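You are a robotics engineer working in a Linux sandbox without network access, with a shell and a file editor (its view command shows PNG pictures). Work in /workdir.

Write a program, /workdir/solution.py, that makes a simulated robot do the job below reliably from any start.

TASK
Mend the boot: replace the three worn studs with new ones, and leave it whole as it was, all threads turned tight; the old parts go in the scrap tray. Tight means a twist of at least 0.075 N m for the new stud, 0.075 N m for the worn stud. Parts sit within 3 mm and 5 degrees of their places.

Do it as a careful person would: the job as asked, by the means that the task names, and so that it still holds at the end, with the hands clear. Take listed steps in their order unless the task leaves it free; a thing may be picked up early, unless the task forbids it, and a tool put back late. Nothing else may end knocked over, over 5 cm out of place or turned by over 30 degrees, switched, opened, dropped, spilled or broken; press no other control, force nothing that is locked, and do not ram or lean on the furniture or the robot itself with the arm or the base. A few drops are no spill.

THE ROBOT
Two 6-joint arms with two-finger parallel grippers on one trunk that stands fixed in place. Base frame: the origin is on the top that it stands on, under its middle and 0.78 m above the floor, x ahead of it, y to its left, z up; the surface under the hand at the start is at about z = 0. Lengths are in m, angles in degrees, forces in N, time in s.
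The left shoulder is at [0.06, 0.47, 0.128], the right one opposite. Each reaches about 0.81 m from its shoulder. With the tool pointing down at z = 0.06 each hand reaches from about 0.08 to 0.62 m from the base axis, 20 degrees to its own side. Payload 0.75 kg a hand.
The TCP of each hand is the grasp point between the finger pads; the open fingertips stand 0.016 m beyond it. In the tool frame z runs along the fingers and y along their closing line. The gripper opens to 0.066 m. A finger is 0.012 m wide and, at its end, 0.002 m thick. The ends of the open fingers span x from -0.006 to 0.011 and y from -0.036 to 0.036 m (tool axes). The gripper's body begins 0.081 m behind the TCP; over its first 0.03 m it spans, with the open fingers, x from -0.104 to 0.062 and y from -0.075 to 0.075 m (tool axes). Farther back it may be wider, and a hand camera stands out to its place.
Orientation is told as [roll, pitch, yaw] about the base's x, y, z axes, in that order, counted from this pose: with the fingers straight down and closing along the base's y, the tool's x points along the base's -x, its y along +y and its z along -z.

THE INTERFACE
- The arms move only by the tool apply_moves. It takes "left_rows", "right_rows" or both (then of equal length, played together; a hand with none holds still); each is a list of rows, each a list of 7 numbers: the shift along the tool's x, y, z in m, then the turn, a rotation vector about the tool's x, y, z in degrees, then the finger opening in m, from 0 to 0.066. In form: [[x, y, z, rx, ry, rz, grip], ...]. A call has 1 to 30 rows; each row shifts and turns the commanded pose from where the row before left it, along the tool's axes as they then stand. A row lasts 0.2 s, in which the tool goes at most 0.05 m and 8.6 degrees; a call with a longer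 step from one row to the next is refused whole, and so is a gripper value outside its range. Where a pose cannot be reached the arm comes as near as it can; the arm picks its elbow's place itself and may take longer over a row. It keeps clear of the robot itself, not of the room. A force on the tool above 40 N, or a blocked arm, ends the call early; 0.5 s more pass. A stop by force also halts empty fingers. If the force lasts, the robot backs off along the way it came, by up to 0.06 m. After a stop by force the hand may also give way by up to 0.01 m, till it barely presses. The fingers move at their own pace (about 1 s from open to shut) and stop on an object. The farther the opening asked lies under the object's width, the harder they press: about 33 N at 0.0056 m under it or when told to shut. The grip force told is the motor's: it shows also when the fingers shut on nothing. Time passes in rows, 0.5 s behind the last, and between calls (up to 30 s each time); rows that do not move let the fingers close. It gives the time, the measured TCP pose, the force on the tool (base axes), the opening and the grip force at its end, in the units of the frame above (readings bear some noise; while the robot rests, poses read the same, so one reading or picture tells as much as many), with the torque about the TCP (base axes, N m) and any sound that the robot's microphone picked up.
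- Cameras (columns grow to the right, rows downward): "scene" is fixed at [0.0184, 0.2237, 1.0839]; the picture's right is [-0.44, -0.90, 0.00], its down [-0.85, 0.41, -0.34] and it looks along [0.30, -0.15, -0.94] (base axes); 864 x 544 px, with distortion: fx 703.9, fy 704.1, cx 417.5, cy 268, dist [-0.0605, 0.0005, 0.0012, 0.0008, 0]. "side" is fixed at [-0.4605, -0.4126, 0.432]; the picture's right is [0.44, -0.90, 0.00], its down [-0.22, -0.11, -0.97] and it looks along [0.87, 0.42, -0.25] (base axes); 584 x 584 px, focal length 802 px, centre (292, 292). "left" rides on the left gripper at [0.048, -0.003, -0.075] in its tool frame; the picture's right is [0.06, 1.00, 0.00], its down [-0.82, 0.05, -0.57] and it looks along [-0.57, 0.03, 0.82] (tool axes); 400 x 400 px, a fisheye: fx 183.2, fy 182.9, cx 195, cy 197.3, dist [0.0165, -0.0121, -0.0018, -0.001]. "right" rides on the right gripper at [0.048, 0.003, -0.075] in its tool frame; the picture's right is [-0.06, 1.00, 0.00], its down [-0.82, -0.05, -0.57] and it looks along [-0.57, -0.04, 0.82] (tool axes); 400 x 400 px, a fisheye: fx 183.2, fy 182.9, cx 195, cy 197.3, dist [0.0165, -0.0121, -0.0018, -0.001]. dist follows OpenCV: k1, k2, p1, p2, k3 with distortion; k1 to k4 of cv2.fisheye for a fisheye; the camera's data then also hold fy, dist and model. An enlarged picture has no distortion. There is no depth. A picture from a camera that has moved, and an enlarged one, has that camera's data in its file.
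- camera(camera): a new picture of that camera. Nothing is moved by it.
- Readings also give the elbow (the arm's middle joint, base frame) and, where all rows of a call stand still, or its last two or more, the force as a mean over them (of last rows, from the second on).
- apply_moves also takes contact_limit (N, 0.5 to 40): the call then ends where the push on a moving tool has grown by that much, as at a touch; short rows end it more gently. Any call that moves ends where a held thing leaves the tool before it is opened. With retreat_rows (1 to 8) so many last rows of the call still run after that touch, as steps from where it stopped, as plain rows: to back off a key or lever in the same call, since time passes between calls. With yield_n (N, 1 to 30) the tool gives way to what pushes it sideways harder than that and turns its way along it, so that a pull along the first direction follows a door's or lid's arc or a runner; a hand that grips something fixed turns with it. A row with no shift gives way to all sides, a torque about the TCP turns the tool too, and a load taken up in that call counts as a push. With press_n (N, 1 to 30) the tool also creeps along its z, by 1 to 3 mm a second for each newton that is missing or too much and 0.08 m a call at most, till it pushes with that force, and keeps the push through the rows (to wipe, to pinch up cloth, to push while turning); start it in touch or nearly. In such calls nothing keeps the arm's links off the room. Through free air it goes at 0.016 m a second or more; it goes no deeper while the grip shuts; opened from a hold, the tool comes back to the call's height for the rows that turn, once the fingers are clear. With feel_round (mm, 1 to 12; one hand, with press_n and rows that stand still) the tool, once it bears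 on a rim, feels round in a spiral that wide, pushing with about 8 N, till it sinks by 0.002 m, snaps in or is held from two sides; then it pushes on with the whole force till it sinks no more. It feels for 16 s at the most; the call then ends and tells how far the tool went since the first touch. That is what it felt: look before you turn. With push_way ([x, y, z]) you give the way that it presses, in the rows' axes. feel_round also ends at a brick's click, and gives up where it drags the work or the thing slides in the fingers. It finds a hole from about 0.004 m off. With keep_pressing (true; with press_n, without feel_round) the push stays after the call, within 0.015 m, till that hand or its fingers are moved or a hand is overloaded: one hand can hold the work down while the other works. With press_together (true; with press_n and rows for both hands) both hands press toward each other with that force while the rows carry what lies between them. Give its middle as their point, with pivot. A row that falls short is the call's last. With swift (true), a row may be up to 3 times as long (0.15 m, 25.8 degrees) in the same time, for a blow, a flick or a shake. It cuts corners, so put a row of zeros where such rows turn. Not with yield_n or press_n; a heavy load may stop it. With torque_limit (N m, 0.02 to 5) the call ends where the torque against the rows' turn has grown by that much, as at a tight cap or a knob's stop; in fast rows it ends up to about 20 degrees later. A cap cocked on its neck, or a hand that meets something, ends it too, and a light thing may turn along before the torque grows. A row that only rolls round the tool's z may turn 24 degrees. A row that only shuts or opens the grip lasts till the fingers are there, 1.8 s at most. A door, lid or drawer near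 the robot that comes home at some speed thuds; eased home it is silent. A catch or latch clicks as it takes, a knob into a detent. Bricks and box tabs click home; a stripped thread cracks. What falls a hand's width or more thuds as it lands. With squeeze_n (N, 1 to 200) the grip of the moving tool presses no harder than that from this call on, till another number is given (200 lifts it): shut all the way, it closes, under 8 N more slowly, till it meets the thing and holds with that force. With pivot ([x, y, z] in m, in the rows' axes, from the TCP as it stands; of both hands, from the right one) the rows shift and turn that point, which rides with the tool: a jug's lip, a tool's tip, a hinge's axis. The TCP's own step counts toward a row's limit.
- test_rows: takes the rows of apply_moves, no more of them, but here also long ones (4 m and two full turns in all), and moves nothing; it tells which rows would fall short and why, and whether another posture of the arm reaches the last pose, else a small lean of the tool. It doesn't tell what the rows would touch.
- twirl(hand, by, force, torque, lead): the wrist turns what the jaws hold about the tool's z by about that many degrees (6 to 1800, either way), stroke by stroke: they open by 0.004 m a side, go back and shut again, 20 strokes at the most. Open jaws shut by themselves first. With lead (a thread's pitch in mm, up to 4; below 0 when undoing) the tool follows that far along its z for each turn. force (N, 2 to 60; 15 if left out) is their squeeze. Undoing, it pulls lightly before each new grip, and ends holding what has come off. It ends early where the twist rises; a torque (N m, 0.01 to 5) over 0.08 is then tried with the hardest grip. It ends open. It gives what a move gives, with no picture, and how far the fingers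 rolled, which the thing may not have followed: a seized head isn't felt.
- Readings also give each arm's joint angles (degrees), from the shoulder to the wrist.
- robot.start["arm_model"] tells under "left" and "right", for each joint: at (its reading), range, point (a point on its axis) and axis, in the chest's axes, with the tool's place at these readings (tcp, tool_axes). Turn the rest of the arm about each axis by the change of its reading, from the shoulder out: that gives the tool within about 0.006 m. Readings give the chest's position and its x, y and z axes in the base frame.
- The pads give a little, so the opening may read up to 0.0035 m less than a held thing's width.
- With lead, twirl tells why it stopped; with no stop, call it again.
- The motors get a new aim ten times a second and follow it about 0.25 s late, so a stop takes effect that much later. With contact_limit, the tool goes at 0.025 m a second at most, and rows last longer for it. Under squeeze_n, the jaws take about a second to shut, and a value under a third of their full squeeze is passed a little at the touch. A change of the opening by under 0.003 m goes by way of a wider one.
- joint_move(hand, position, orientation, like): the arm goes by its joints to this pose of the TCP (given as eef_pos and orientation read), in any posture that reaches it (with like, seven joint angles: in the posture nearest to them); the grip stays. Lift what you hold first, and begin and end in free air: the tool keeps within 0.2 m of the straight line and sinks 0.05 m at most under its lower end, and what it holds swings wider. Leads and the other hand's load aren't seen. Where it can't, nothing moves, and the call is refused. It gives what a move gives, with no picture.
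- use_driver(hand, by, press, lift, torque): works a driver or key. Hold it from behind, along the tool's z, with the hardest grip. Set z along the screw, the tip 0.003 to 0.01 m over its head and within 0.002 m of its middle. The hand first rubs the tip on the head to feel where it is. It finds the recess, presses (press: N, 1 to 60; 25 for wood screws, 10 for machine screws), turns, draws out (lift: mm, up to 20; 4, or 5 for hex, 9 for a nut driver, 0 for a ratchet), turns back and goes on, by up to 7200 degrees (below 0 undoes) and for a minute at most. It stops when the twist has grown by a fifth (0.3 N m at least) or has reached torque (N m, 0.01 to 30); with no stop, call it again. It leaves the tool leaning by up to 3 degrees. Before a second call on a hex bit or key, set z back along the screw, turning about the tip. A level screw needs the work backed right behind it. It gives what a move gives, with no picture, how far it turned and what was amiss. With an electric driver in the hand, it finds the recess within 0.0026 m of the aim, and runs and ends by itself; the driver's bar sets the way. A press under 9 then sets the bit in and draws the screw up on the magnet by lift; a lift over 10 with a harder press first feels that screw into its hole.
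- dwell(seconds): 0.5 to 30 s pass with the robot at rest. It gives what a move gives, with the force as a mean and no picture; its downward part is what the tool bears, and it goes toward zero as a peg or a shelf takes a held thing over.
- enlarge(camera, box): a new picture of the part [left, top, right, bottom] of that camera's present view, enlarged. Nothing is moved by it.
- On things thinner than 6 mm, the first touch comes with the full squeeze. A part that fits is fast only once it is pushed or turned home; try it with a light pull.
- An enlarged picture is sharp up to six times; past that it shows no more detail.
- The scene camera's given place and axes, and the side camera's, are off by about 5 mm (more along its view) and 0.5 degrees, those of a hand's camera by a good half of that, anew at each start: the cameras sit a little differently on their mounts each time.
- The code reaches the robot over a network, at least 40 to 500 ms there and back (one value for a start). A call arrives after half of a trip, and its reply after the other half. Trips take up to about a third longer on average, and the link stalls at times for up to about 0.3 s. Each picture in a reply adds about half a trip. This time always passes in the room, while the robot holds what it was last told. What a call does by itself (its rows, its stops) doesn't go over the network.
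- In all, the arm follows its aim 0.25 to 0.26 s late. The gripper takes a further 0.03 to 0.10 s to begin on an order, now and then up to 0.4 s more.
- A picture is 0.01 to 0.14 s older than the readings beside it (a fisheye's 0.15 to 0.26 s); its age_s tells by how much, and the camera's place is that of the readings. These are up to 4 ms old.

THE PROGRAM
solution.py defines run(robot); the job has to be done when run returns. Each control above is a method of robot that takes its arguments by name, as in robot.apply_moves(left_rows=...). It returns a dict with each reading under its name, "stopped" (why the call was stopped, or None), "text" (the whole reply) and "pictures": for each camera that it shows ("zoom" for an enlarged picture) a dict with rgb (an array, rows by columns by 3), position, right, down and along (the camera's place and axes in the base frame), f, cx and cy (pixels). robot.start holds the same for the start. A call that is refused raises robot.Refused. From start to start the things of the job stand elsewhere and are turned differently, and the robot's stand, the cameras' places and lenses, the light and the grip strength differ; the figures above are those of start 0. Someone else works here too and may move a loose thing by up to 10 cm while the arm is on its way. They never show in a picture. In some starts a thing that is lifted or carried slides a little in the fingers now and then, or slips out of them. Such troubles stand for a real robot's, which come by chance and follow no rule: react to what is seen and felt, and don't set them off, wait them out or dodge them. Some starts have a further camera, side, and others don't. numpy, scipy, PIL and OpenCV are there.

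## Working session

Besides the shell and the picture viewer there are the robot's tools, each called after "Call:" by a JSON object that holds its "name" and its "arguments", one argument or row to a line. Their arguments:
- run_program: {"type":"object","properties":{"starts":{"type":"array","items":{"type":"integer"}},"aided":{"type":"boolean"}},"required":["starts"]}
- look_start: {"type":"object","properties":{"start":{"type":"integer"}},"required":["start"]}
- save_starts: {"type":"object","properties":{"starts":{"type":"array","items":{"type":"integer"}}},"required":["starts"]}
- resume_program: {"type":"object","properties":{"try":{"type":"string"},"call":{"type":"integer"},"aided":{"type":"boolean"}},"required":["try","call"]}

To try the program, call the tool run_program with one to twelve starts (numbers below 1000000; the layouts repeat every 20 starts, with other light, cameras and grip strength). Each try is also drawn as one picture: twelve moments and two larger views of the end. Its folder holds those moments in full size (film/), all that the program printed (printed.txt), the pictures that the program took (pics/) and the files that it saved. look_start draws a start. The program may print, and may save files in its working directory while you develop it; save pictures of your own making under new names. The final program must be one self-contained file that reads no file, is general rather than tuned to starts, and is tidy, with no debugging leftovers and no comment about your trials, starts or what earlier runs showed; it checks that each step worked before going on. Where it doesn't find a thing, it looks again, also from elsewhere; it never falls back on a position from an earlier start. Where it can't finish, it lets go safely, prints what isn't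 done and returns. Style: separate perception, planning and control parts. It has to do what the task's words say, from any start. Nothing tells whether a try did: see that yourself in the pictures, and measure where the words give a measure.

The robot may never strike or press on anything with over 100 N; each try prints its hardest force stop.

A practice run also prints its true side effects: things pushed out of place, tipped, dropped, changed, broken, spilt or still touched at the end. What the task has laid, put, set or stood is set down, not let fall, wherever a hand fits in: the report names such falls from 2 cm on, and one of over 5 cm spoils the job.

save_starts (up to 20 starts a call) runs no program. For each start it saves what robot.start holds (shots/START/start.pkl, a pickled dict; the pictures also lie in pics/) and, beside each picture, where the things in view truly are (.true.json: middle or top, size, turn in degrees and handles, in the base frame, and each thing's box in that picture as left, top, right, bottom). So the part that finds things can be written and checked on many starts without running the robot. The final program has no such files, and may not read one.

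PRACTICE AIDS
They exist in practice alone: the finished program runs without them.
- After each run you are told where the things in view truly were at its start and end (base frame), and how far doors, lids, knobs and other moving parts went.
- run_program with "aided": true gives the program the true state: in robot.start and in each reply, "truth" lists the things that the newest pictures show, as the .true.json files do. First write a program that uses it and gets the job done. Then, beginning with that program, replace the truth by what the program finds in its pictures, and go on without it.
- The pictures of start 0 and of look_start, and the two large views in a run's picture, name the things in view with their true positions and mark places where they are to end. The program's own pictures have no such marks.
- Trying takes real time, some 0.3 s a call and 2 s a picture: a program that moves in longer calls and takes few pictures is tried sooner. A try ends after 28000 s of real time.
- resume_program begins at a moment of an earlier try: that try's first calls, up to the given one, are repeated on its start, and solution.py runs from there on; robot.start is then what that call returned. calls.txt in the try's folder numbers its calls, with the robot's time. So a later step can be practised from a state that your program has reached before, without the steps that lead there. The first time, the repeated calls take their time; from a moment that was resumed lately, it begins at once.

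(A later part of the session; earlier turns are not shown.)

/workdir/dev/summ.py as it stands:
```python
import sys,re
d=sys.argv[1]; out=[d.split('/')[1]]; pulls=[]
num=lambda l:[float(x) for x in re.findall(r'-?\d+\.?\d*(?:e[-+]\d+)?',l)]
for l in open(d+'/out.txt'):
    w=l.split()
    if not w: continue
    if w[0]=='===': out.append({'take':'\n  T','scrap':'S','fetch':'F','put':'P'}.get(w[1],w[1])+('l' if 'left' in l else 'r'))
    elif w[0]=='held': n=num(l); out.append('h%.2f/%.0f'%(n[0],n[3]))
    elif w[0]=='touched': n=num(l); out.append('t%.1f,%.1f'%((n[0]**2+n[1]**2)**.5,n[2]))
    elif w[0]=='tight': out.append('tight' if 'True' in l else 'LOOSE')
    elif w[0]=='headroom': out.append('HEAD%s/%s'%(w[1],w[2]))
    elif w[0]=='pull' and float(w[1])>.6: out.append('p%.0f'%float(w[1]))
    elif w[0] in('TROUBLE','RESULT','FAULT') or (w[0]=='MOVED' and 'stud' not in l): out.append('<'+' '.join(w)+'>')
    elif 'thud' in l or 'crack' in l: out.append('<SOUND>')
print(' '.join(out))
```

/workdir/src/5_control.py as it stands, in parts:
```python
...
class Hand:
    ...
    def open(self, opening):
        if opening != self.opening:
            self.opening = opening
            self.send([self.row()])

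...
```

```bash
cd /workdir && cat v.sh s.sh; grep -n "TROUBLE\|put in" runs/028_start602/out.txt; cat src/dev.py
```

```text
#!/bin/sh
# compact view: v.sh run from to
sed -n "${2},${3}p" runs/$1/out.txt | sed -e "s/stopped in row \([0-9]*\) ([a-z ]*): \(the [a-z]*\).\{0,45\}/STOP\1 \2 /; s/{'squeeze_n': \([0-9]*\)}/sq\1/; s/{'\([a-z]\)[a-z_]*': \([0-9.]*\)}/\1\2/; s/[][(),']//g; s/  */ /g; s/ lean / L/"
#!/bin/sh
# summary of runs: s.sh run...
for r in "$@"; do for d in runs/$r*; do python3 dev/summ.py $d; done; done
183:=== put in right [ 355.3 -159.5  140. ]
502:=== put in right [418.3 -98.7 141.1]
827:=== put in left [363.2  31.6 138.8]
931:TROUBLE a stud slipped out of the fingers
import pickle, os
np.set_printoptions(precision=1, suppress=True, linewidth=200)
DBG = []
def say(*a):
    with open('out.txt', 'a') as f: f.write(' '.join(('%.3g' % x) if isinstance(x, float) else str(x) for x in a) + '\n')
def debug_patch(patch, u, text):
    im = patch.rgb; k = 300 / im.shape[0]; im = cv2.resize(im, (300, 300), interpolation=cv2.INTER_CUBIC)
    for q in u: cv2.circle(im, tuple(int(v) for v in np.round(((q + patch.half + .5) * k - .5) * 16)), 10, (0, 255, 0), -1, cv2.LINE_AA, 4)
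    cv2.putText(im, text, (2, 16), 0, .55, (255, 255, 0)); DBG.append(im)
    del DBG[:-400]
def sheet(name, ims=None, cols=8, sz=190):
    from PIL import Image
    ims = DBG if ims is None else ims
    W = Image.new('RGB', (cols * sz, max(1, (len(ims) + cols - 1) // cols) * sz))
    for i, im in enumerate(ims): W.paste(Image.fromarray(im).resize((sz, sz), Image.LANCZOS), ((i % cols) * sz, (i // cols) * sz))
    W.save(name)
def near(r, p, rad=.03):
    return [(t['name'][:4], t['centre'], t['yaw'], t['tilt']) for t in r.get('truth', []) if 'stud' in t['name'] and np.linalg.norm(np.array(t['centre'][:2]) - p[:2]) < rad]
def log(*a): say('   ', *a)
def log_call(h, n, options):
    r = h.reading; P = h.pose
    say('  #%d t%.0f %s n%d' % (CALLS[0], r['t'], h.side[0], n), options or '', pinch_of(P) / MM, 'lean %.1f w%.0f el%.0f g%.1f' % (lean_of(P), h.wrist, h.joints[2], h.width / MM),
        'F', np.array(r[h.side + '_contact_force']), 'Tz %.2f' % h.torque, (r['stopped'] or '')[:70], near(r, pinch_of(P), .015) if h.opening == 0 else '', ' '.join(l for l in r['text'].split('\n') if 'sound' in l.lower() or 'hear' in l.lower()))
CALLS = [0]
class Counted:
    def __init__(s, robot): s.__dict__['r'] = robot; setup_faults(robot)
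    def __getattr__(s, k):
        v = getattr(s.r, k)
        if k in ('apply_moves', 'camera', 'enlarge', 'dwell', 'twirl', 'joint_move'):
            def f(**kw):
                CALLS[0] += 1; r = v(**kw); watch(r); return inject(k, kw, r)
            return f
        return v
def truth_seat(h_or_r, p):
    best = None
    for t in TRUTH.values():
        q = np.array(t['centre']) - [0, 0, .007 if t['name'].startswith('new') else .004]
        if best is None or norm((q - p)[:2]) < norm((best - p)[:2]): best = q
    return best
TRUTH = {}
def log_map(e):
    for t in e.robot.start.get('truth', []):
        if 'stud' in t['name']: TRUTH[len(TRUTH)] = t
    for p in e.places:
        s = e.survey.seat(p); say('  place', p.kind, p.on_boot, s / MM, 'yaw %.0f' % p.yaw, (s - truth_seat(None, s)) / MM if TRUTH else '')
def log_look(e, hand, look):
    S = e.survey; cam = S.camera(look); out = []
    for p, b in look.bearings.items():
        ray, d, _, _ = S.sight_line(look, cam, p, b.mark)
        out.append('%d%s%s:%.1f%s' % (e.places.index(p), p.kind[0] if p.kind else '-', 'Z' if b.distance else '', norm(cam[0].R @ b.ray - ray) * d / MM, '/%.1f' % ((b.distance - d) / MM) if b.distance else ''))
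    say('  LOOK', hand.side, 'vis', [e.places.index(p) for p in e.visible(hand, hand.pose)], ' '.join(out), 'own', S.value[look.own] * [1e3, 1e3, 1e3, 1, 1, 1], 'lev %.1f %.1f' % (S.height(True) / MM, S.height(False) / MM), 'brd', S.value[S.board] * [1e3, 1e3, 1])
def finish(job):
    for cam in ('scene', 'left', 'right'): job.eyes.robot.camera(camera=cam)
    sheet('sheet.png')
    pickle.dump(job.survey, open('survey.pkl', 'wb')) if False else None

LAST = {}
def watch(r):
    tools = [np.array(r[s + '_eef_pos']) for s in SIDES if s + '_eef_pos' in r]
    for t in r.get('truth', []):
        if 'centre' not in t: continue
        c = np.array(t['centre']); name = t['name']
        if 'stud' in name:
            if tools and min(norm(c - p) for p in tools) < .05: continue
            old = LAST.setdefault(name, [])
            if CALLS[0] > 12 and all(norm(c - o) > .004 for o in old): say('  MOVED', name, c / MM, t['yaw'], t['tilt'], '#%d' % CALLS[0])
            if all(norm(c - o) > .002 for o in old): old.append(c)
        elif name in ('scrap tray', 'iron last', 'black football boot'):
            if name in LAST and (norm(c - LAST[name][0]) > .0025 or abs(wrap(t['yaw'] - LAST[name][1])) > 1.5):
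                say('  MOVED', name, (c - LAST[name][0]) / MM, t['yaw'], '#%d' % CALLS[0]); del LAST[name]
            LAST.setdefault(name, (c, t['yaw']))


# ---- fault injection (dev only)
FAULT_SETS = {7568: ('blind',), None: ()}
STATE = {}
def setup_faults(robot):
    seed = int(abs(robot.start['pictures']['scene']['position'][0]) * 1e4) + int(abs(robot.start['left_eef_pos'][0]) * 1e4)
    STATE.update(rng=np.random.default_rng(seed), stops=0, scenes=0)
    STATE['faults'] = FAULT_SETS.get(seed, FAULT_SETS[None])
    STATE['robot'] = robot
    say('FAULT', STATE['faults'])
def inject(k, kw, r):
    F, rng = STATE['faults'], STATE['rng']
    if k == 'apply_moves' and 'stops' in F and STATE['stops'] < 5 and 'torque_limit' not in kw and CALLS[0] > 10 and rng.random() < 1 / 85:
        STATE['stops'] += 1; r = dict(r, stopped='faked stop')
    if k in ('camera', 'enlarge') and kw['camera'] == 'scene':
        STATE['scenes'] += k == 'camera'
        pics = {n: dict(p) for n, p in r['pictures'].items()}; r = dict(r, pictures=pics)
        for p in pics.values():
            if 'blind' in F: p['rgb'] = p['rgb'] * 0
            if 'board' in F and STATE['scenes'] == 1:
                if 'shift' not in STATE:
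                    a = rng.uniform(0, 6.28); STATE['shift'] = rng.uniform(.02, .1) * np.array([np.cos(a), np.sin(a), 0]); say('FAULT shift', STATE['shift'] / MM)
                p['position'] = list(np.array(p['position']) + STATE['shift'])
    return r
_scrap = Job.scrap
def scrap(self, hand):
    if 'tray' in STATE['faults'] and not STATE.get('tray'):
        a = STATE['rng'].uniform(0, 6.28); d = .09 * np.array([np.cos(a), np.sin(a), 0]); STATE['tray'] = 1; say('FAULT tray', d / MM)
        b, look, old = self.eyes.things['tray']; self.eyes.things['tray'] = (Blob(b.outline + d, b.corners + d), look, old)
    _scrap(self, hand)
Job.scrap = scrap

_go = Hand.go
def go(self, goal, pace=0.03):
    if self.load and 'drop' + self.load.kind in STATE['faults'] and not STATE.get('dropped') and self.pinch[2] > .19:
        a, b = self.pinch, pinch_of(goal)
        if norm(a - b) > .05:
            STATE['dropped'] = 1; t = STATE['rng'].uniform(0, 1)
            _go(self, self.reach.stretch(a + (b - a) * t, self.pose.R), pace); say('FAULT drop at', self.pinch / MM)
            STATE['robot'].apply_moves(**{self.side + '_rows': [[0, 0, 0, 0, 0, 0, .024]]})
            STATE['robot'].apply_moves(**{self.side + '_rows': [[0, 0, 0, 0, 0, 0, 0]]})
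    _go(self, goal, pace)
Hand.go = go
```

```bash
cd /workdir && cat src/1_geometry.py src/4_planning.py src/6_looking.py
```

```text
"""Mend a football boot: change its worn studs for new ones and put the old ones in the scrap tray.

Parts: geometry, perception (pictures -> things), estimation (things and arms in one frame),
planning (which hand, how it is held), control (moves and wrist strokes), and the job itself.
Lengths are in m and angles in degrees, except where a name or a comment says mm.
"""
import itertools
from dataclasses import dataclass, field

import cv2
import numpy as np
from scipy.ndimage import map_coordinates
from scipy.spatial.transform import Rotation


# ======================================================================================
# Geometry
# ======================================================================================

MM = 1e-3
RAD = np.pi / 180
UP = np.array([0.0, 0.0, 1.0])
POINT_DOWN = np.diag([-1.0, 1.0, -1.0])     # the tool's axes at orientation zero


class Trouble(Exception):
    """A step that could not be done; the text says which."""


def norm(v):
    return np.linalg.norm(v, axis=-1)


def unit(v):
    return v / np.maximum(norm(v), 1e-12)[..., None]


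def skew(v):
    return np.array([[0, -v[2], v[1]], [v[2], 0, -v[0]], [-v[1], v[0], 0]])


def turn(vector):
    """Rotation matrix of a rotation vector in degrees."""
    angle = np.sqrt(np.dot(vector, vector)) + 1e-12
    k = skew(np.asarray(vector) / angle)
    return np.eye(3) + np.sin(angle * RAD) * k + (1 - np.cos(angle * RAD)) * k @ k


def turn_vector(matrix):
    return Rotation.from_matrix(matrix).as_rotvec() / RAD


def turn_between(a, b):
    """The shortest rotation vector that takes direction a to direction b."""
    axis = np.cross(a, b)
    return unit(axis) * np.arctan2(norm(axis), np.dot(a, b)) / RAD


def wrap(angle, period=360):
    return (angle + period / 2) % period - period / 2


def orthonormal(columns):
    u, _, vt = np.linalg.svd(np.column_stack(columns).astype(float))
    return u @ vt


def level(xy, z):
    """Points given by x and y, at the height z."""
    xy = np.asarray(xy, float)[..., :2]
    return np.concatenate([xy, np.full(xy.shape[:-1] + (1,), z)], -1)


@dataclass
class Pose:
    p: np.ndarray
    R: np.ndarray

    def __matmul__(self, other):
        if isinstance(other, Pose):
            return Pose(self.p + self.R @ other.p, self.R @ other.R)
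        return self.p + np.asarray(other) @ self.R.T

    def inverse(self):
        return Pose(-self.R.T @ self.p, self.R.T)

    def shifted(self, by):
        return Pose(self.p + by, self.R)

    @staticmethod
    def about(point, vector):
        """A turn about an axis through the point."""
        R = turn(vector)
        return Pose(point - R @ point, R)


def read_tool(reading, side):
    angles = Rotation.from_euler("xyz", reading[side + "_orientation"], degrees=True)
    return Pose(np.array(reading[side + "_eef_pos"], float), angles.as_matrix() @ POINT_DOWN)


# ======================================================================================
# Planning
# ======================================================================================

# A hand is placed by its pinch (the point on its axis between the ends of the pads), the way
# it points, and its twist (its roll from the arm's own plane; a rising twist tightens).
PINCH = 0.015                   # the pinch, from the TCP
PINCH_HEIGHT = 0.005            # where it takes a stud on the boot, above the stud's seat
PICK_HEIGHT = 0.0035            # the same for a stud in the rack
HOVER = 0.07                    # height above the boot's seats at which a hand looks and travels
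TWIST_LIMIT = 155
TWISTS = np.arange(-150, 151, 30.0)
FLATS_TURN = 30                 # the pads lie flat on a stud this far round from its outline's yaw
MOST_LEAN = 16                  # beyond this a hand turns a stud badly
ELBOW_MARGIN = 0.020            # the wrist stays so far inside the arm's span
# Blocks that stand out of the gripper, as x, y and z ranges in the tool frame.
GRIPPER_BLOCKS = [((-0.018, 0.018), (-0.075, 0.075), (-0.097, -0.070)),
                  ((0.0, 0.062), (-0.008, 0.008), (-0.100, -0.070)),
                  ((-0.104, -0.060), (-0.022, 0.022), (-0.135, -0.095)),
                  ((-0.020, 0.020), (-0.035, 0.035), (-0.070, -0.020))]
GRIPPER_POINTS = np.array([point for block in GRIPPER_BLOCKS for point in
                           itertools.product(*(np.linspace(*span, 3) for span in block))])


def pinch_of(pose):
    return pose.p + PINCH * pose.R[:, 2]


def lean_of(pose):
    return norm(turn_between(-UP, pose.R[:, 2]))


class Reach:
    """The poses that one arm can take."""

    def __init__(self, chain):
        self.chain = chain

    def outward(self, point):
        return unit(level(point - self.chain.shoulder, 0))

    def heading(self, point):
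        out = self.outward(point)
        return np.arctan2(out[1], out[0]) / RAD

    def twist_of(self, pose):
        upright = turn(turn_between(pose.R[:, 2], -UP)) @ pose.R
        return wrap(self.heading(pinch_of(pose)) - np.arctan2(-upright[0, 1], upright[1, 1]) / RAD)

    def stretch(self, point, R):
        """The pose with its pinch at the point and these axes, leaned outward as far as the reach needs."""
        sideways = np.cross(self.outward(point), UP)
        for lean in np.arange(0, 60, 0.5):
            axes = turn(sideways * lean) @ R
            wrist = point - axes[:, 2] * (self.chain.hand_length + PINCH)
            if norm(wrist - self.chain.shoulder) < self.chain.span - ELBOW_MARGIN:
                break
        return Pose(point - PINCH * axes[:, 2], axes)

    def axes(self, point, twist, pointing=-UP):
        return turn(turn_between(-UP, pointing)) @ turn((self.heading(point) - twist) * UP) @ POINT_DOWN

    def stance(self, point, twist=0.0, pointing=-UP):
        return self.stretch(point, self.axes(point, twist, pointing))

    def leg(self, start, goal, step=0.025):
        """Poses along the straight way from start to goal, each within reach."""
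        a, b = pinch_of(start), pinch_of(goal)
        first, last = self.twist_of(start), self.twist_of(goal)
        count = int(max(1, np.ceil(norm(b - a) / step), np.ceil(abs(last - first) / 30)))
        return [self.stance(a + (b - a) * t, first + (last - first) * t,
                            unit(start.R[:, 2] * (1 - t) + goal.R[:, 2] * t))
                for t in np.arange(1, count) / count] + [goal]

    def above(self, pose, z):
        return self.stretch(level(pinch_of(pose), z), pose.R)

    def raised(self, pose, height):
        return self.above(pose, pinch_of(pose)[2] + height)


@dataclass
class Boot:
    """The room that the boot takes up."""
    sole: Blob
    top: float

    def clearance(self, pose):
        points = pose @ GRIPPER_POINTS
        return np.maximum(-self.sole.depth_of(points) - 0.005, points[:, 2] - self.top).min()

    def hides(self, eye, point):
        return point[2] < self.top - 0.05 and self.sole.depth_of(meet_level(eye, point - eye, self.top))[0] > -0.02


def crowding(boot, pose):
    """A cost that grows as the gripper comes near the boot."""
    return (max(0.0, 0.016 - boot.clearance(pose)) / 0.004) ** 2


def in_clear_view(tool, mount, point, opening, holding):
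    """Whether a hand's camera sees a stud at the point past its own fingers, and steeply enough."""
    ray = tool.inverse() @ point - mount.p
    if norm(ray) > 0.33 or unit(tool.R @ ray)[2] > -0.45 or unit(ray) @ mount.R[:, 2] < 0.5:
        return False
    share = (FINGERTIPS - mount.p[2]) / ray[2]
    x, y, _ = mount.p + share * ray
    radius = HEX_RADIUS * MM * share
    return x - radius > 0.008 - 0.2 * max(0, abs(y) - opening / 2) or (not holding and abs(y) + radius < opening / 2)


def work_lean(reach, seat):
    return lean_of(reach.stance(seat + PINCH_HEIGHT * UP))


def effort(reach, seat):
    """A cost of working at a seat with this arm."""
    lean = work_lean(reach, seat)
    return lean + 3 * max(0.0, lean - MOST_LEAN) + 20 * norm(seat - reach.chain.shoulder)


def plan_pick(reach, boot, stud, socket):
    """(cost, pose) to take a spare stud such that it will stand upright when the hand leans at the socket."""
    tilt = turn([0, work_lean(reach, socket) / np.cos((180 - TWIST_LIMIT) * RAD), 0])
    point = stud.p + PICK_HEIGHT * UP
    options = []
    for yaw in FLATS_TURN + np.arange(0, 360, 60):
        wanted = stud.R @ turn(yaw * UP) @ POINT_DOWN @ tilt
        pose = reach.stretch(point, wanted)
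        if abs(reach.twist_of(pose)) <= TWIST_LIMIT:
            askew = abs(np.arcsin(pose.R[2, 1]) / RAD)        # the pads should be level across
            options.append((askew + 0.5 * norm(turn_vector(pose.R @ wanted.T)) + crowding(boot, pose), pose))
    return min(options, key=lambda option: option[0])


def plan_entry(reach, held, seat):
    """The pose that holds a stud (held: its pose in the tool frame) upright with its seat at the point."""
    straighten = turn(turn_between(-held.R[:, 2], UP))
    options = []
    for twist in np.arange(-TWIST_LIMIT, 31, 15.0):
        wanted = reach.axes(seat, twist) @ straighten
        R = reach.stretch(seat + wanted @ (PINCH * UP - held.p), wanted).R
        options.append((norm(turn_vector(R @ wanted.T)) + twist / 70, Pose(seat - R @ held.p, R)))
    return min(options, key=lambda option: option[0])[1]


def plan_drop(reach, boot, point):
    """(cost, pose) with the pinch at a point in the tray."""
    toward = unit(level(boot.sole.middle - point, 0))
    poses = [reach.stance(point, twist, unit(slope * toward - UP))
             for twist in TWISTS for slope in (0, 0.2)]
    return min(((lean_of(pose) + 20 * abs(pose.R[2, 1]) + crowding(boot, pose)
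                 - 10 * min(boot.clearance(pose), 0.05), pose) for pose in poses), key=lambda option: option[0])


# ======================================================================================
# Looking: takes the pictures and feeds the survey
# ======================================================================================

SOLE_BELOW_SEATS, RIM_ABOVE_RACK, FLOOR_BELOW_RACK = 0.008, 0.005, 0.010


class Eyes:
    def __init__(self, robot, survey):
        self.robot, self.survey = robot, survey
        self.places, self.calibrated, self.things = [], set(), {}

    def picture(self, camera):
        return self.robot.camera(camera=camera)["pictures"][camera]

    def enlarged(self, camera, view, points, margin):
        return View(self.robot.enlarge(camera=camera, box=view.box(points, margin))["pictures"]["zoom"], view.pose)

    def those(self, kind, on_boot):
        return [place for place in self.places if place.kind == kind and place.on_boot == on_boot]

    # ---- The bench as a whole

    def plane(self, name):
        if name == "sole":
            return self.survey.height(True) - SOLE_BELOW_SEATS
        return self.survey.height(False) + RIM_ABOVE_RACK

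    def find(self, name, look, view, near):
        blob = find_thing(view, name, level(near, self.plane(name)))
        if blob:
            self.things[name] = (blob, look, view.pose)
        return blob

    def outline(self, name):
        """A thing's outline, where it lies by what is known now of the camera that saw it."""
        if name not in self.things:
            raise Trouble(f"the {name} was not found")
        blob, look, old = self.things[name]
        new = self.survey.camera(look)[0]
        return Blob(*(meet_level(new.p, (points - old.p) @ old.R @ new.R.T, self.plane(name))
                      for points in (blob.outline, blob.corners)))

    @property
    def boot(self):
        return Boot(self.outline("sole"), self.survey.height(True) + height_of("new"))

    def map_bench(self, hand=None):
        """Find the sole, the rack, the tray and the studs, by the scene camera or by a hand's.

        Gives the places at which a stud was seen.
        """
        survey, camera = self.survey, hand.side if hand else "scene"
        picture = self.picture(camera)
        look = survey.hand_look(hand.side, hand.reading) if hand else survey.scene_look(picture)
        view = View(picture, survey.camera(look)[0])
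        sole = self.find("sole", look, view, BENCH)
        rack, _ = (self.find(name, look, view, sole.middle if sole else BENCH) for name in ("rack", "tray"))
        for blob, kinds, on_boot in ((sole, ("new", "worn"), True), (rack, ("new",), False)):
            if blob:
                close_up = self.enlarged(camera, view, blob.outline, 0.015)
                self.enter_studs(look, view, scan(close_up, blob, kinds, on_boot), on_boot)
                for place in filter(lambda place: place.on_boot == on_boot, self.places):
                    if place.begun:
                        place.kind = kind_at(close_up, survey.seat(place), place.rise) or place.kind
                    elif not hand and place not in look.bearings:
                        place.kind = None
        survey.solve()
        log_map(self)  #DEV
        return list(look.bearings)

    def enter_studs(self, look, view, fits, on_boot):
        """Match the studs of an overview to the known places, which may have moved, and add the others."""
        if not fits:
            return
        survey, eye = self.survey, view.pose.p
        z = survey.height(on_boot) if on_boot in survey.levels else np.median([fit.pose.p[2] for fit in fits])
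        seats = np.array([meet_level(eye, fit.mark - eye, z + mark_of(fit.kind)[2]) - mark_of(fit.kind) for fit in fits])
        known = [place for place in self.places if place.on_boot == on_boot]
        if known and on_boot:
            motion = board_motion(np.array([survey.seat(place) for place in known]), seats,
                                  [[place.kind == fit.kind for fit in fits] for place in known])
            survey.board_was_moved(motion)
            look.board = survey.board
            for place in self.places:
                place.yaw += turn_vector(motion.R)[2]
        for fit, seat in zip(fits, seats):
            place = min(known, key=lambda place: norm(survey.seat(place) - seat), default=None)
            if not place or norm(survey.seat(place) - seat) > 0.016:
                place = survey.add_place(fit.kind, on_boot, fit.yaw, seat)
                self.places.append(place)
            if not place.begun:
                place.kind = fit.kind
            if place.kind == fit.kind:
                place.yaw = fit.yaw
                look.bearings[place] = Bearing(place.mark, unit(view.pose.inverse() @ fit.mark),
                                               0.0022 if look.side else 0.0005)

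    # ---- With a hand's camera

    def sees(self, hand, tool, point):
        """Whether a hand's camera would see a point, were the tool at that pose."""
        mount = self.survey.mount(hand.side)
        return in_clear_view(tool, mount, point, hand.width if hand.load else WIDE, bool(hand.load)) \
            and not self.boot.hides(tool @ mount.p, point)

    def visible(self, hand, tool):
        return [place for place in self.places if place.kind and self.sees(hand, tool, self.survey.seat(place) + place.mark)]

    def look(self, hand, target, close_ups):
        """Measure the places that a hand sees, so many of them in close-ups; gives those it found."""
        survey = self.survey
        previous, look = survey.last_look.get(hand.side), survey.hand_look(hand.side, hand.reading)
        view = View(self.picture(hand.side), survey.camera(look)[0])
        expected = self.visible(hand, hand.pose)
        for place, guess in self.recognise(look, view, expected):
            fit = locate(view, guess, place.kind, place.on_boss, 3)
            if fit.score > 0.27:
                look.bearings[place] = Bearing(place.mark, unit(view.pose.inverse() @ fit.mark), 0.0022)
        if len(expected) > max(1, 2 * len(look.bearings)):
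            log_look(self, hand, look)  #DEV
            look.bearings.clear()
            if previous and not previous.bearings:
                survey.forget(hand.side)
            raise Trouble("the studs are not where they were")
        survey.solve()
        view.pose = survey.camera(look)[0]
        for place in spread_out(look.bearings, target)[:close_ups]:
            close_up = self.enlarged(hand.side, view, survey.seat(place) + place.mark, 0.022)
            fit = locate(close_up, survey.stud_pose(place), place.kind, place.on_boss, 3)
            log("close-up", self.places.index(place), place.kind, fit.score, looks_worn(close_up, fit), wrap(fit.yaw - place.yaw, 60))  #DEV
            if fit.score > 0.45:
                seen = view.pose.inverse() @ fit.mark
                look.bearings[place] = Bearing(place.mark, unit(seen), 0.0006, norm(seen))
                place.yaw = fit.yaw
        survey.solve()
        log_look(self, hand, look)  #DEV
        return list(look.bearings)

    def recognise(self, look, view, places):
        """Match what a picture shows to these places, as far as the uncertainty of the survey allows."""
        if not places:
            return []
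        survey, camera = self.survey, self.survey.camera(look)
        lines = [survey.sight_line(look, camera, place, place.mark) for place in places]
        slopes = np.vstack([across_of(ray) @ by_ray for ray, _, by_ray, _ in lines])
        covariance = slopes @ survey.covariance @ slopes.T
        options = []
        for index, (place, (ray, distance, _, _)) in enumerate(zip(places, lines)):
            spread = np.sqrt(np.diag(covariance)[2 * index:2 * index + 2].max())
            window = np.clip(3.5 * spread * distance / MM, 7, 55)
            options += [(index, score, across_of(ray) @ seen, 0.0012 / distance) for score, seen in
                        candidates(view, survey.stud_pose(place), place.kind, place.on_boss, window)]
        matches = []
        for index, _, offset, _ in consistent_choice(options, covariance):
            ray, distance, _, _ = lines[index]
            shift = distance * (offset @ across_of(ray) + (np.sqrt(1 - offset @ offset) - 1) * ray)
            matches.append((places[index], survey.stud_pose(places[index]).shifted(shift)))
        return matches

    def tool_view(self, hand, points, margin):
        """A close-up of points that are given in the tool's frame, posed in that frame."""
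        view = View(self.robot.start["pictures"][hand.side], self.survey.mount(hand.side))
        return self.enlarged(hand.side, view, points, margin)

    def calibrate(self, hand):
        """Measure how a hand's camera sits, from where it sees the open fingers."""
        seen = []
        for sign in (-1, 1):
            view = self.tool_view(hand, np.array([0.002, sign * hand.width / 2, 0.010]), 0.024)
            seen.append(locate_finger(view, hand.width, sign))
            log("finger", seen[-1][2], (seen[-1][1] - unit(seen[-1][0] - view.pose.p)) * norm(seen[-1][0] - view.pose.p) / MM)  #DEV
        if all(score > 0.5 for _, _, score in seen):
            for point, ray, _ in seen:
                self.survey.fix_mount(hand.side, point, ray)
            self.calibrated.add(hand.side)
            self.survey.solve()

    def check_load(self, hand):
        """Measure how the carried stud sits between the fingers."""
        guess, kind = hand.load.pose, hand.load.kind
        view = self.tool_view(hand, guess @ mark_of(kind), 0.024)
        fits = {tilt: locate(view, between_pads(guess, kind, tilt), kind, False, 5, tilt_spread=2) for tilt in (0, -6, 6)}
        fit = fits[max(fits, key=lambda tilt: fits[tilt].score - 0.008 * abs(tilt))]
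        log("held", fit.score, fit.pose.p / MM, turn_between(-UP, fit.pose.R[:, 2]), "guess", guess.p / MM, turn_between(-UP, guess.R[:, 2]), np.array([100 * f.score for f in fits.values()]))  #DEV
        hand.load.pose = between_pads(fit.pose if fit.score > 0.35 else guess, kind)

    def deepen_load(self, hand, depth):
        """Take the carried stud to sit so much farther out along the tool, on the line on which it is seen."""
        ray = hand.load.pose @ mark_of(hand.load.kind) - self.survey.mount(hand.side).p
        hand.load.pose = hand.load.pose.shifted(ray * depth / ray[2])

    def view_from(self, hand):
        return View(self.picture(hand.side), hand.pose @ self.survey.mount(hand.side))

    def tray_spots(self, hand):
        view = self.view_from(hand)
        tray = find_thing(view, "tray", self.outline("tray").middle)
        log("tray", self.outline("tray").middle / MM, tray and tray.middle / MM)  #DEV
        return free_spots(view, tray, -0.02 * hand.reach.stance(tray.middle).R[:, 2]) if tray else []

    def over_tray(self, hand):
        """Whether what lies close under a hand is the tray's floor."""
        floor = TopView(self.view_from(hand), level(hand.pinch, self.survey.height(False) - FLOOR_BELOW_RACK), 0.024)
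        log("over tray", floor.mask("yellow").mean())  #DEV
        return floor.mask("yellow").mean() > 0.25


def between_pads(pose, kind, tilt=0):
    """A held stud's pose in the tool frame, turned to lie flat on the pads, and tilted so much further."""
    tilt = tilt + np.arctan2(-pose.R[0, 2], -pose.R[2, 2]) / RAD
    R = turn([0, tilt, 0]) @ POINT_DOWN @ turn(FLATS_TURN * UP)
    return Pose(pose @ mark_of(kind) - R @ mark_of(kind), R)


def spread_out(bearings, first):
    """The places in an order that starts with the given one and keeps their bearings far apart."""
    order = [first] if first in bearings else []
    while len(order) < len(bearings):
        order.append(max((place for place in bearings if place not in order), key=lambda place: (
            (place.kind != "socket") * min([norm(bearings[place].ray - bearings[other].ray) for other in order]
                                           or [bearings[place].ray[2]]))))
    return order
```

```bash
cd /workdir && sh v.sh 028_start602 827 945 | grep -v "aim\|close-up"
```

```text
=== put in left 363.2 31.6 138.8
 #433 t803 l n18 255. 89.4 209.6 L1.4 w-123 el71 g15.6 F -2.6 3.9 -4.3 Tz -0.00 new 0.253 0.094 0.214 -180.0 2 
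 #434 t806 l n11 255.3 88.7 210.5 L1.2 w119 el71 g15.6 F -1.9 3. -3.7 Tz -0.02 new 0.251 0.092 0.216 -62.0 2 
 #435 t808 l n8 365.3 28.6 208.6 L7.2 w120 el39 g15.6 F 6.5 -7.3 4.6 Tz -0.01 new 0.361 0.032 0.214 -55.0 8 
 MOVED new stud 361. 32. 214. -55 8 #436
 LOOK left vis 0 1 2 3 4 5 4sZ:0.0/1.8 5n:0.5 2n:0.6 3n:0.3 0nZ:0.0/-3.7 own 0. 0. -0. 0. -0. -0. lev 138.8 23.6 brd -0.2 -0. 0.2
 held 0.551 -1.9 0.7 19.2 -0.7 0.1 0. guess -1.2 0.1 18.2 -0.3 -0.3 0. 55.1 56.5 49.8
 #440 t814 l n12 363.6 29.1 207.9 L6.9 w-156 el39 g15.6 F -4.1 6.5 -4.2 Tz -0.02 new 0.36 0.035 0.213 -140.0 6 
 #441 t816 l n5 364.1 29.8 175. L2.8 w-156 el40 g15.6 F -4.8 8.1 -3.3 Tz -0.04 new 0.361 0.035 0.18 -140.0 2 
 MOVED new stud 360. 35. 180. -140 2 #442
 LOOK left vis 5 5nZ:0.0/-0.0 own 0.2 -0.2 -0. -0.1 -0.1 -0.1 lev 139.2 24.1 brd -0.6 0.2 0.2
 held 0.548 -2.2 0.6 19.6 -0.6 0. 0. guess -1.9 0.5 19.2 0. 0.1 -0. 54.8 55.9 51.5
 #445 t819 l n6 361.4 28.6 154.5 L0.2 w-156 el40 g15.6 F -4.7 7.1 -4.9 Tz 0.03 new 0.358 0.034 0.159 -140.0 1 
 #446 t821 l n4 363.6 29.3 154.7 L0.4 w-156 el40 g15.6 F 1.1 -1.8 1.5 Tz -0.04 new 0.36 0.034 0.159 -140.0 1 
 settle 1 -0.4 0.3 -1.9 0.402
 #447 t822 l n6 363.3 29.9 155.2 L0.4 w-156 el40 g15.6 F -5.9 9. -4. Tz -0.02 new 0.36 0.035 0.16 -140.0 1 
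 lag 1.67 0.769
 #448 t824 l n6 362.7 30.5 153.1 L0.5 w-156 el40 g15.6 F -5.8 9. -5.4 Tz -0.01 new 0.359 0.036 0.158 -140.0 1 
 lag 0.838 0.46
 #449 t826 l n6 362.9 30. 153. L0.4 w-156 el40 g15.6 F 2.7 -4.6 2.5 Tz -0.02 new 0.36 0.035 0.158 -140.0 1 
 lag 1.87 -0.123
 #450 t828 l n6 363.1 30.1 151.8 L0.5 w-156 el40 g15.6 F -1.2 1.2 -0.4 Tz 0.01 new 0.36 0.035 0.157 -140.0 1 
 lag 1.86 0.104
 #451 t830 l n6 363.4 29.8 149.8 L0.4 w-156 el41 g15.6 F 4.5 -8.1 3. Tz 0.00 new 0.36 0.035 0.155 -140.0 1 
 lag 1.06 -0.592
 #452 t832 l n6 363.3 29.4 148.7 L0.4 w-156 el41 g15.6 F 4.8 -7. 0.9 Tz 0.01 new 0.36 0.035 0.154 -140.0 0 
 lag 1.18 -1.47
 #453 t834 l n6 363.3 29.4 148.8 L0.5 w-156 el41 g15.6 F -0.1 -2.3 -0.7 Tz 0.00 new 0.36 0.035 0.154 -140.0 0 
 lag 2.48 -0.967
 #454 t835 l n6 363.3 29.5 148.7 L0.5 w-156 el41 g15.6 F 4.3 -7.6 3.5 Tz -0.02 new 0.36 0.035 0.154 -140.0 0 
 lag 3.58 -1.33
 #455 t837 l n6 363.2 29.4 148.7 L0.4 w-156 el42 g15.6 F 0.4 -0.7 -1.1 Tz 0.06 new 0.36 0.035 0.154 -140.0 0 
 lag 4.81 -1.54
 #456 t839 l n6 363.2 29.6 148.6 L0.4 w-156 el42 g15.6 F 10.7 -15.7 10. Tz -0.00 new 0.36 0.035 0.154 -140.0 0 
 lag 5.91 1.63
 #457 t841 l n6 363.6 30.9 171.7 L2.3 w-156 el41 g15.6 F 5.8 -8.8 2.9 Tz -0.01 new 0.36 0.036 0.176 -140.0 2 
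 #458 t842 l n4 365.3 30.2 174.5 L3.1 w-156 el41 g15.6 F 6.3 -8. 3.1 Tz 0.02 new 0.362 0.036 0.179 -140.0 3 
 LOOK left vis 5 5nZ:0.0/-0.5 own -0.1 0.1 -0. 0.1 0.1 0. lev 139.1 24.0 brd -0.5 0.1 0.2
 held 0.538 -1.8 0.7 19.7 -0.6 1.3 0. guess -2.2 0.5 19.6 0. 0. -0. 53.8 48.9 53. 
 #462 t847 l n9 361.1 29.9 156.9 L1.4 w-111 el39 g15.6 F 0.2 -0.7 0.2 Tz -0.03 new 0.359 0.034 0.161 175.0 1 
 #463 t848 l n5 362.1 29.2 154.7 L1.5 w-111 el39 g15.6 F 4. -7.1 3. Tz 0.02 new 0.36 0.034 0.159 175.0 1 
 settle 1 -0.2 0.5 -2. 0.257
 #464 t850 l n6 361.6 30.3 152. L1.7 w-111 el40 g15.6 F 1.2 -3.6 0.9 Tz 0.03 new 0.359 0.035 0.157 175.0 1 
 lag -1.55 -0.594
 #465 t852 l n6 362.4 29.3 150. L1.6 w-111 el40 g15.3 F 5.2 -8.8 3.6 Tz 0.01 new 0.361 0.034 0.155 180.0 1 
 lag -2.32 -1.22
 #466 t854 l n6 362.1 29.5 148.8 L1.6 w-111 el41 g15.2 F 4.9 -7.1 1.1 Tz 0.03 new 0.36 0.034 0.154 178.0 0 
 lag -2.33 -2.87
 #467 t856 l n6 362.1 29.5 148.8 L1.6 w-111 el41 g15.5 F 3.1 -5.3 -0.9 Tz 0.00 new 0.36 0.034 0.154 177.0 0 
 lag -1.13 -4.07
 #468 t858 l n6 362. 29.6 148.8 L1.6 w-111 el41 g15.5 F 5.6 -8.9 2.3 Tz -0.02 new 0.36 0.034 0.154 176.0 0 
 lag 0.0793 -2.78
 #469 t859 l n6 362. 29.6 148.9 L1.6 w-111 el41 g15.5 F 4.6 -6.1 0. Tz 0.04 new 0.36 0.034 0.154 176.0 0 
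 lag 1.38 -3.19
 #470 t861 l n6 361.9 29.7 148.8 L1.6 w-111 el41 g15.5 F 9.8 -15.4 7.8 Tz -0.01 new 0.36 0.034 0.154 176.0 0 
 lag 2.47 -3.37
 #471 t863 l n6 362. 29.7 148.9 L1.5 w-111 el41 g15.5 F 0.1 -0.2 -6.9 Tz 0.01 new 0.36 0.034 0.154 175.0 0 
 lag 3.78 -5.88
 #472 t865 l n6 362. 29.7 148.8 L1.5 w-111 el41 g15.5 F -0.7 -0.5 -5.6 Tz 0.01 new 0.36 0.034 0.154 175.0 0 
 lag 4.89 -5.26
 #473 t867 l n6 361.9 29.8 148.7 L1.4 w-111 el42 g15.5 F 9.2 -12.3 5.8 Tz -0.00 new 0.36 0.034 0.154 175.0 0 
 lag 6 -2.75
 #474 t869 l n7 361.8 29.7 148.6 L1.4 w-111 el42 g15.5 F 11.3 -18.7 -10.8 Tz 0.00 new 0.36 0.034 0.154 175.0 0 
 #475 t870 l n1 361. 29.9 148.8 L1.3 w-97 el42 g15.5 F 5.7 -10.5 -14.4 Tz 0.04 new 0.36 0.034 0.154 161.0 0 
 #476 t871 l n4 360.7 30.1 150.3 L1.2 w-96 el42 g15.5 F 8.8 -12.9 -19.9 Tz 0.05 new 0.36 0.035 0.154 160.0 0 
 MOVED new stud 360. 35. 154. 160 0 #477
 LOOK left vis own 0. 0. 0. 0. 0. 0. lev 139.1 24.0 brd -0.5 0.1 0.2
 held 0.585 -1.3 0.2 19.4 -0.4 0.6 0. guess -1.8 0.6 19.7 0. 1.3 -0. 58.5 58.1 49.6
 #479 t874 l n7 365.1 32.6 177.7 L1.8 w-124 el38 g0.2 F -1.3 1.4 -0.4 Tz -0.00 STOP6 the held .359 0.035 0.154 179.0 0 
TROUBLE a stud slipped out of the fingers
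 #480 t876 l n7 364.9 32.3 204.1 L6.8 w-124 el42 g0.2 F -1.2 1.9 -2.6 Tz -0.02 new 0.359 0.035 0.154 179.0 0 
 #481 t879 l n9 364.8 31.7 272.7 L17.4 w-124 el41 g0.2 F 4.6 -7.5 4.6 Tz -0.03 new 0.359 0.035 0.154 179.0 0 
 #482 t881 l n6 363.8 32.9 271.9 L16.9 w-2 el41 g0.2 F -3.1 3.3 -2.9 Tz -0.01 new 0.359 0.035 0.154 179.0 0 
 #483 t886 l n21 300.6 473.6 316.9 L0.9 w1 el90 g0.2 F -1.9 -0.7 -1.1 Tz -0.01 
 place new True 414.8 -155.5 139.2 yaw 30 2.8 -4.5 -1.8
 place new True 354.8 -155.3 139.2 yaw 51 2.8 -4.3 -1.8
 place new True 352.8 -95. 139.2 yaw 31 2.8 -4. -1.8
 place new True 417.1 -95.4 139.2 yaw 51 3.1 -4.4 -1.8
 place new True 362.8 31.4 139.2 yaw 3 2.8 -3.6 -1.8
 place new True 408. 31.2 139.2 yaw 30 3. -3.8 -1.8
 place None False 258. 87.2 24. yaw 30 3. -2.8 -1. 
```

```bash
cd /workdir && cat > dev/lagstat.py <<'E'
import glob,re,sys,numpy as np
seqs=[]
for f in sorted(glob.glob('runs/02[3-8]*/out.txt')):
    L=open(f).read().split('\n'); cur=[]; z=None; ph=''
    for i,l in enumerate(L):
        if l.startswith('==='): ph=l.split()[1]
        m=re.match(r'\s+#(\d+) t\d+ \w n\d+ .*?\[\s*([-\d.]+)\s+([-\d.]+)\s+([-\d.]+)\s*\]',l)
        if m:
            z=float(m.group(4))
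            nxt=[x for x in L[i+1:i+4] if not x.strip().startswith(('aim','MOVED'))]
            if cur and not (nxt and nxt[0].strip().startswith('lag')): seqs.append((f,ph,cur)); cur=[]
        if l.strip().startswith('lag'):
            a=l.split(); cur.append((z,float(a[1]),float(a[2])))
for ph in ('put','scrap'):
    S=[(f,np.array(c)) for f,p,c in seqs if p==ph]
    free=[];ends=[];fr2=[]
    for f,c in S:
        zf=c[-1,0]; least=np.minimum.accumulate(np.minimum(c[:,1],0))
        least2=np.minimum.accumulate(np.r_[0,c[:,1]])[1:]
        k=c[:,0]-zf>1.5
        if k.any(): free.append(((c[:,1]-least2)[k].max(),f))
        ends.append((c[-1,1],c[-1,1]-least2[-1],c[-1,2],len(c),f))
    free.sort(reverse=True)
    print(ph,len(S),'free lag top',[(round(a,1),f[5:17]) for a,f in free[:10]])
    print(' no touch',[(round(e[0],1),round(e[1],1),round(e[2],1),e[3],e[4][5:17]) for e in ends if e[2]<3.5])
    e=np.array([x[:4] for x in ends]); print(' end lag pct',np.percentile(e[:,1],[10,50,90,97,100]).round(1),'steps',np.percentile(e[:,3],[50,90,100]))
E
python3 dev/lagstat.py
```

```text
put 177 free lag top [(np.float64(9.1), '027_start1/o'), (np.float64(6.9), '028_start706'), (np.float64(6.6), '024_start411'), (np.float64(6.5), '025_start519'), (np.float64(6.3), '023_start302'), (np.float64(6.1), '025_start410'), (np.float64(5.5), '027_start602'), (np.float64(5.4), '027_start612'), (np.float64(5.2), '028_start701'), (np.float64(5.1), '028_start701')]
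 no touch [(np.float64(5.4), np.float64(6.8), np.float64(1.0), 10, '023_start302'), (np.float64(8.1), np.float64(9.3), np.float64(1.4), 10, '023_start302'), (np.float64(6.3), np.float64(7.6), np.float64(0.7), 10, '023_start303'), (np.float64(8.8), np.float64(9.7), np.float64(1.1), 9, '023_start308'), (np.float64(7.3), np.float64(7.3), np.float64(0.5), 10, '024_start411'), (np.float64(8.7), np.float64(9.1), np.float64(-1.5), 10, '024_start412'), (np.float64(9.2), np.float64(9.2), np.float64(-0.4), 9, '024_start413'), (np.float64(5.4), np.float64(10.7), np.float64(0.3), 10, '024_start415'), (np.float64(8.3), np.float64(8.3), np.float64(-3.0), 9, '024_start417'), (np.float64(0.7), np.float64(1.0), np.float64(-2.2), 6, '025_start400'), (np.float64(1.5), np.float64(2.1), np.float64(1.3), 5, '025_start410'), (np.float64(6.8), np.float64(8.6), np.float64(1.6), 10, '025_start410'), (np.float64(5.7), np.float64(9.5), np.float64(0.3), 10, '025_start410'), (np.float64(-2.0), np.float64(0.0), np.float64(-3.1), 1, '025_start519'), (np.float64(6.6), np.float64(7.1), np.float64(0.1), 10, '025_start519'), (np.float64(8.4), np.float64(8.4), np.float64(0.9), 10, '025_start519'), (np.float64(3.8), np.float64(3.9), np.float64(2.8), 6, '026_start418'), (np.float64(6.4), np.float64(6.4), np.float64(2.6), 10, '026_start418'), (np.float64(-0.2), np.float64(0.7), np.float64(0.5), 2, '026_start418'), (np.float64(8.1), np.float64(10.9), np.float64(-0.1), 10, '027_start1/o'), (np.float64(8.5), np.float64(9.4), np.float64(2.1), 9, '027_start600'), (np.float64(3.7), np.float64(4.0), np.float64(-0.1), 10, '027_start610'), (np.float64(6.9), np.float64(6.9), np.float64(1.4), 10, '027_start612'), (np.float64(8.2), np.float64(8.2), np.float64(-4.8), 9, '027_start619'), (np.float64(5.9), np.float64(5.9), np.float64(1.6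), 10, '028_start602'), (np.float64(6.0), np.float64(8.3), np.float64(-2.8), 10, '028_start602'), (np.float64(6.1), np.float64(8.1), np.float64(-4.3), 10, '028_start706')]
 end lag pct [ 2.5  4.8  8.4  9.5 10.9] steps [ 7. 10. 10.]
scrap 135 free lag top [(np.float64(7.5), '024_start417'), (np.float64(7.5), '026_start418'), (np.float64(6.7), '027_start1/o'), (np.float64(6.7), '025_start519'), (np.float64(6.6), '028_start602'), (np.float64(6.6), '028_start701'), (np.float64(6.6), '028_start612'), (np.float64(6.5), '023_start308'), (np.float64(6.5), '023_start303'), (np.float64(6.5), '026_start3/o')]
 no touch [(np.float64(8.4), np.float64(8.4), np.float64(2.2), 12, '023_start304'), (np.float64(8.9), np.float64(11.0), np.float64(3.0), 12, '024_start415'), (np.float64(1.3), np.float64(1.3), np.float64(-0.9), 4, '025_start400'), (np.float64(-1.0), np.float64(0.0), np.float64(-0.3), 1, '025_start519'), (np.float64(9.2), np.float64(9.7), np.float64(2.4), 13, '027_start600'), (np.float64(9.4), np.float64(9.7), np.float64(2.0), 10, '028_start612')]
 end lag pct [ 4.3  6.5  9.5 11.7 13.9] steps [12. 14. 16.]
```

```bash
cd /workdir && cat >> dev/lagstat.py <<'E'
for f,p,c in seqs:
    c=np.array(c)
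    if p!='put': continue
    least2=np.minimum.accumulate(np.r_[0,c[:,1]])[1:]; k=c[:,0]-c[-1,0]>1.5
    if (k.any() and (c[:,1]-least2)[k].max()>5) or (len(c)==10 and c[-1,2]<3.5 and c[-1,1]<8):
        print(f[5:17],' '.join('%.1f/%.1f/%.0f'%(z-c[0,0],l,F) for z,l,F in c), c[0,0])
E
python3 dev/lagstat.py | tail -n +7
```

```text
023_start302 0.0/3.3/1 -5.8/-1.4/-0 -6.2/-0.6/-1 -6.8/0.1/-1 -6.8/1.2/-1 -7.8/1.4/-5 -8.6/1.9/1 -8.6/3.0/-0 -8.5/4.3/-1 -8.6/5.4/1 160.4
023_start302 0.0/1.3/-1 -4.3/-1.8/-2 0.7/4.4/-1 -4.0/1.0/-2 -1.9/4.3/0 -3.1/4.2/-1 -3.9/4.6/4 158.5
023_start303 0.0/0.0/-0 -2.5/-1.2/-2 -3.5/-1.0/-2 -4.6/-1.0/-3 -4.4/0.5/-0 -4.1/1.9/-1 -5.0/2.3/0 -5.0/3.5/3 -4.9/4.7/3 -4.5/6.3/1 155.5
024_start411 0.0/0.7/-0 -0.9/1.0/-0 -0.6/2.5/1 -0.5/3.8/1 -2.7/2.8/0 -4.1/2.6/1 -4.1/3.7/0 -4.1/4.9/-2 -4.1/6.1/-0 -4.1/7.3/0 151.1
024_start411 0.0/-0.4/-3 -1.0/-0.2/-0 -0.8/1.2/-2 -1.1/2.1/0 -1.1/3.3/-1 0.6/6.2/-1 -1.1/5.7/-2 -1.1/6.9/1 -1.1/8.1/4 148.0
024_start415 0.0/-3.4/-1 -3.0/-5.3/-1 -2.9/-4.0/-4 -2.1/-2.0/-3 -2.6/-1.3/-2 -2.5/-0.0/-3 -2.3/1.4/-1 -3.0/1.9/-1 -3.0/3.1/1 -1.9/5.4/0 153.6
025_start410 0.0/-1.7/-1 -0.8/-1.3/-2 -1.1/-0.4/-1 -1.1/0.8/-2 -2.2/0.9/-5 -2.3/2.0/-1 -2.3/3.2/0 -2.3/4.4/1 -2.3/5.6/3 -2.3/6.8/2 154.5
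025_start410 0.0/-3.8/-3 2.5/-0.1/-1 2.9/1.5/-0 2.4/2.3/0 -1.5/-0.5/-1 -1.3/0.9/1 -1.3/2.1/1 -1.2/3.4/1 -1.2/4.6/2 -1.3/5.7/0 152.6
025_start519 0.0/-0.2/0 0.0/1.1/1 -2.3/-0.0/-0 -4.0/-0.5/2 -4.0/0.7/1 -4.0/1.9/-3 -4.0/3.1/-0 -4.0/4.3/-5 -4.0/5.5/-4 -4.1/6.6/0 157.8
025_start519 0.0/2.7/-1 0.3/4.2/-1 -0.7/4.4/-2 0.2/6.5/-1 -6.7/0.8/-3 -7.2/1.5/-3 -6.8/3.1/-1 -7.6/3.5/1 -7.5/4.8/-0 -5.1/8.4/1 156.5
026_start418 0.0/1.5/-0 -0.4/2.3/0 -1.5/2.4/-0 -2.8/2.3/-0 -5.9/0.4/-3 -3.2/4.3/1 -5.6/3.1/-0 -5.7/4.2/2 -6.0/5.1/2 -5.9/6.4/3 153.9
026_start9/o 0.0/-0.6/-1 -2.5/-1.9/0 -2.6/-0.7/-2 -1.9/1.1/-1 -1.0/3.2/-2 -2.9/2.6/1 -1.9/4.7/-3 -1.9/5.9/-3 -2.7/6.3/-2 -2.7/7.5/4 153.1
027_start1/o 0.0/-2.8/-1 1.1/-0.5/2 3.8/3.4/1 1.7/2.5/0 0.2/2.2/-2 3.1/6.3/1 0.0/4.4/1 0.0/5.6/2 0.1/6.9/2 0.1/8.1/-0 153.7
027_start602 0.0/-1.6/-2 2.3/1.9/-1 2.2/3.0/-0 1.9/3.9/-1 -0.8/2.4/-0 -3.0/1.4/-0 -3.0/2.6/1 -3.1/3.7/3 -3.1/4.9/4 150.8
027_start610 0.0/0.2/-1 -1.7/-0.3/-0 -1.6/1.0/0 -2.9/0.9/-1 -3.5/1.5/0 -3.5/2.7/0 -4.6/2.7/-0 -7.2/1.4/-2 -7.3/2.5/-2 -7.3/3.7/-0 154.6
027_start612 0.0/1.6/-0 0.5/3.2/-1 1.4/5.4/1 -2.6/2.6/-1 -2.5/3.9/-0 -3.7/3.9/-1 -3.9/4.9/0 -5.4/4.6/-2 -5.4/5.8/-2 -5.4/6.9/1 154.0
028_start602 0.0/1.7/1 -2.1/0.8/0 -2.2/1.9/-0 -3.4/1.9/0 -5.4/1.1/-1 -6.5/1.2/-1 -6.4/2.5/-1 -6.5/3.6/-1 -6.5/4.8/-2 -6.6/5.9/2 155.2
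028_start602 0.0/-1.6/-1 -2.0/-2.3/-1 -3.2/-2.3/-3 -3.2/-1.1/-4 -3.2/0.1/-3 -3.1/1.4/-3 -3.2/2.5/-3 -3.1/3.8/-6 -3.2/4.9/-5 -3.3/6.0/-3 152.0
028_start701 0.0/1.6/-1 -0.2/2.6/-1 -0.8/3.2/-1 -1.8/3.4/-1 -1.8/4.6/0 -2.4/5.2/1 -5.6/3.2/-2 -5.6/4.4/2 -5.6/5.6/3 -5.7/6.7/4 157.2
028_start701 0.0/3.6/1 -3.2/1.6/-1 -0.9/5.1/2 -6.3/0.9/0 -6.9/1.4/-0 -7.8/1.8/1 -7.7/3.1/1 -10.2/1.8/2 -10.2/3.0/3 -10.2/4.2/5 158.9
028_start706 0.0/1.4/-0 -4.6/-2.0/-2 -4.4/-0.6/-2 -2.0/3.0/0 -4.1/2.1/-1 -6.1/1.3/-3 -6.1/2.5/-5 -6.1/3.7/-3 -6.1/4.9/-3 -6.1/6.1/-4 157.4
028_start706 0.0/5.5/0 -3.1/3.6/-1 -2.3/5.6/0 -2.4/6.7/1 -4.1/6.2/0 -5.7/5.8/1 -5.8/6.9/1 -8.8/5.1/2 -8.9/6.2/4 157.6
```

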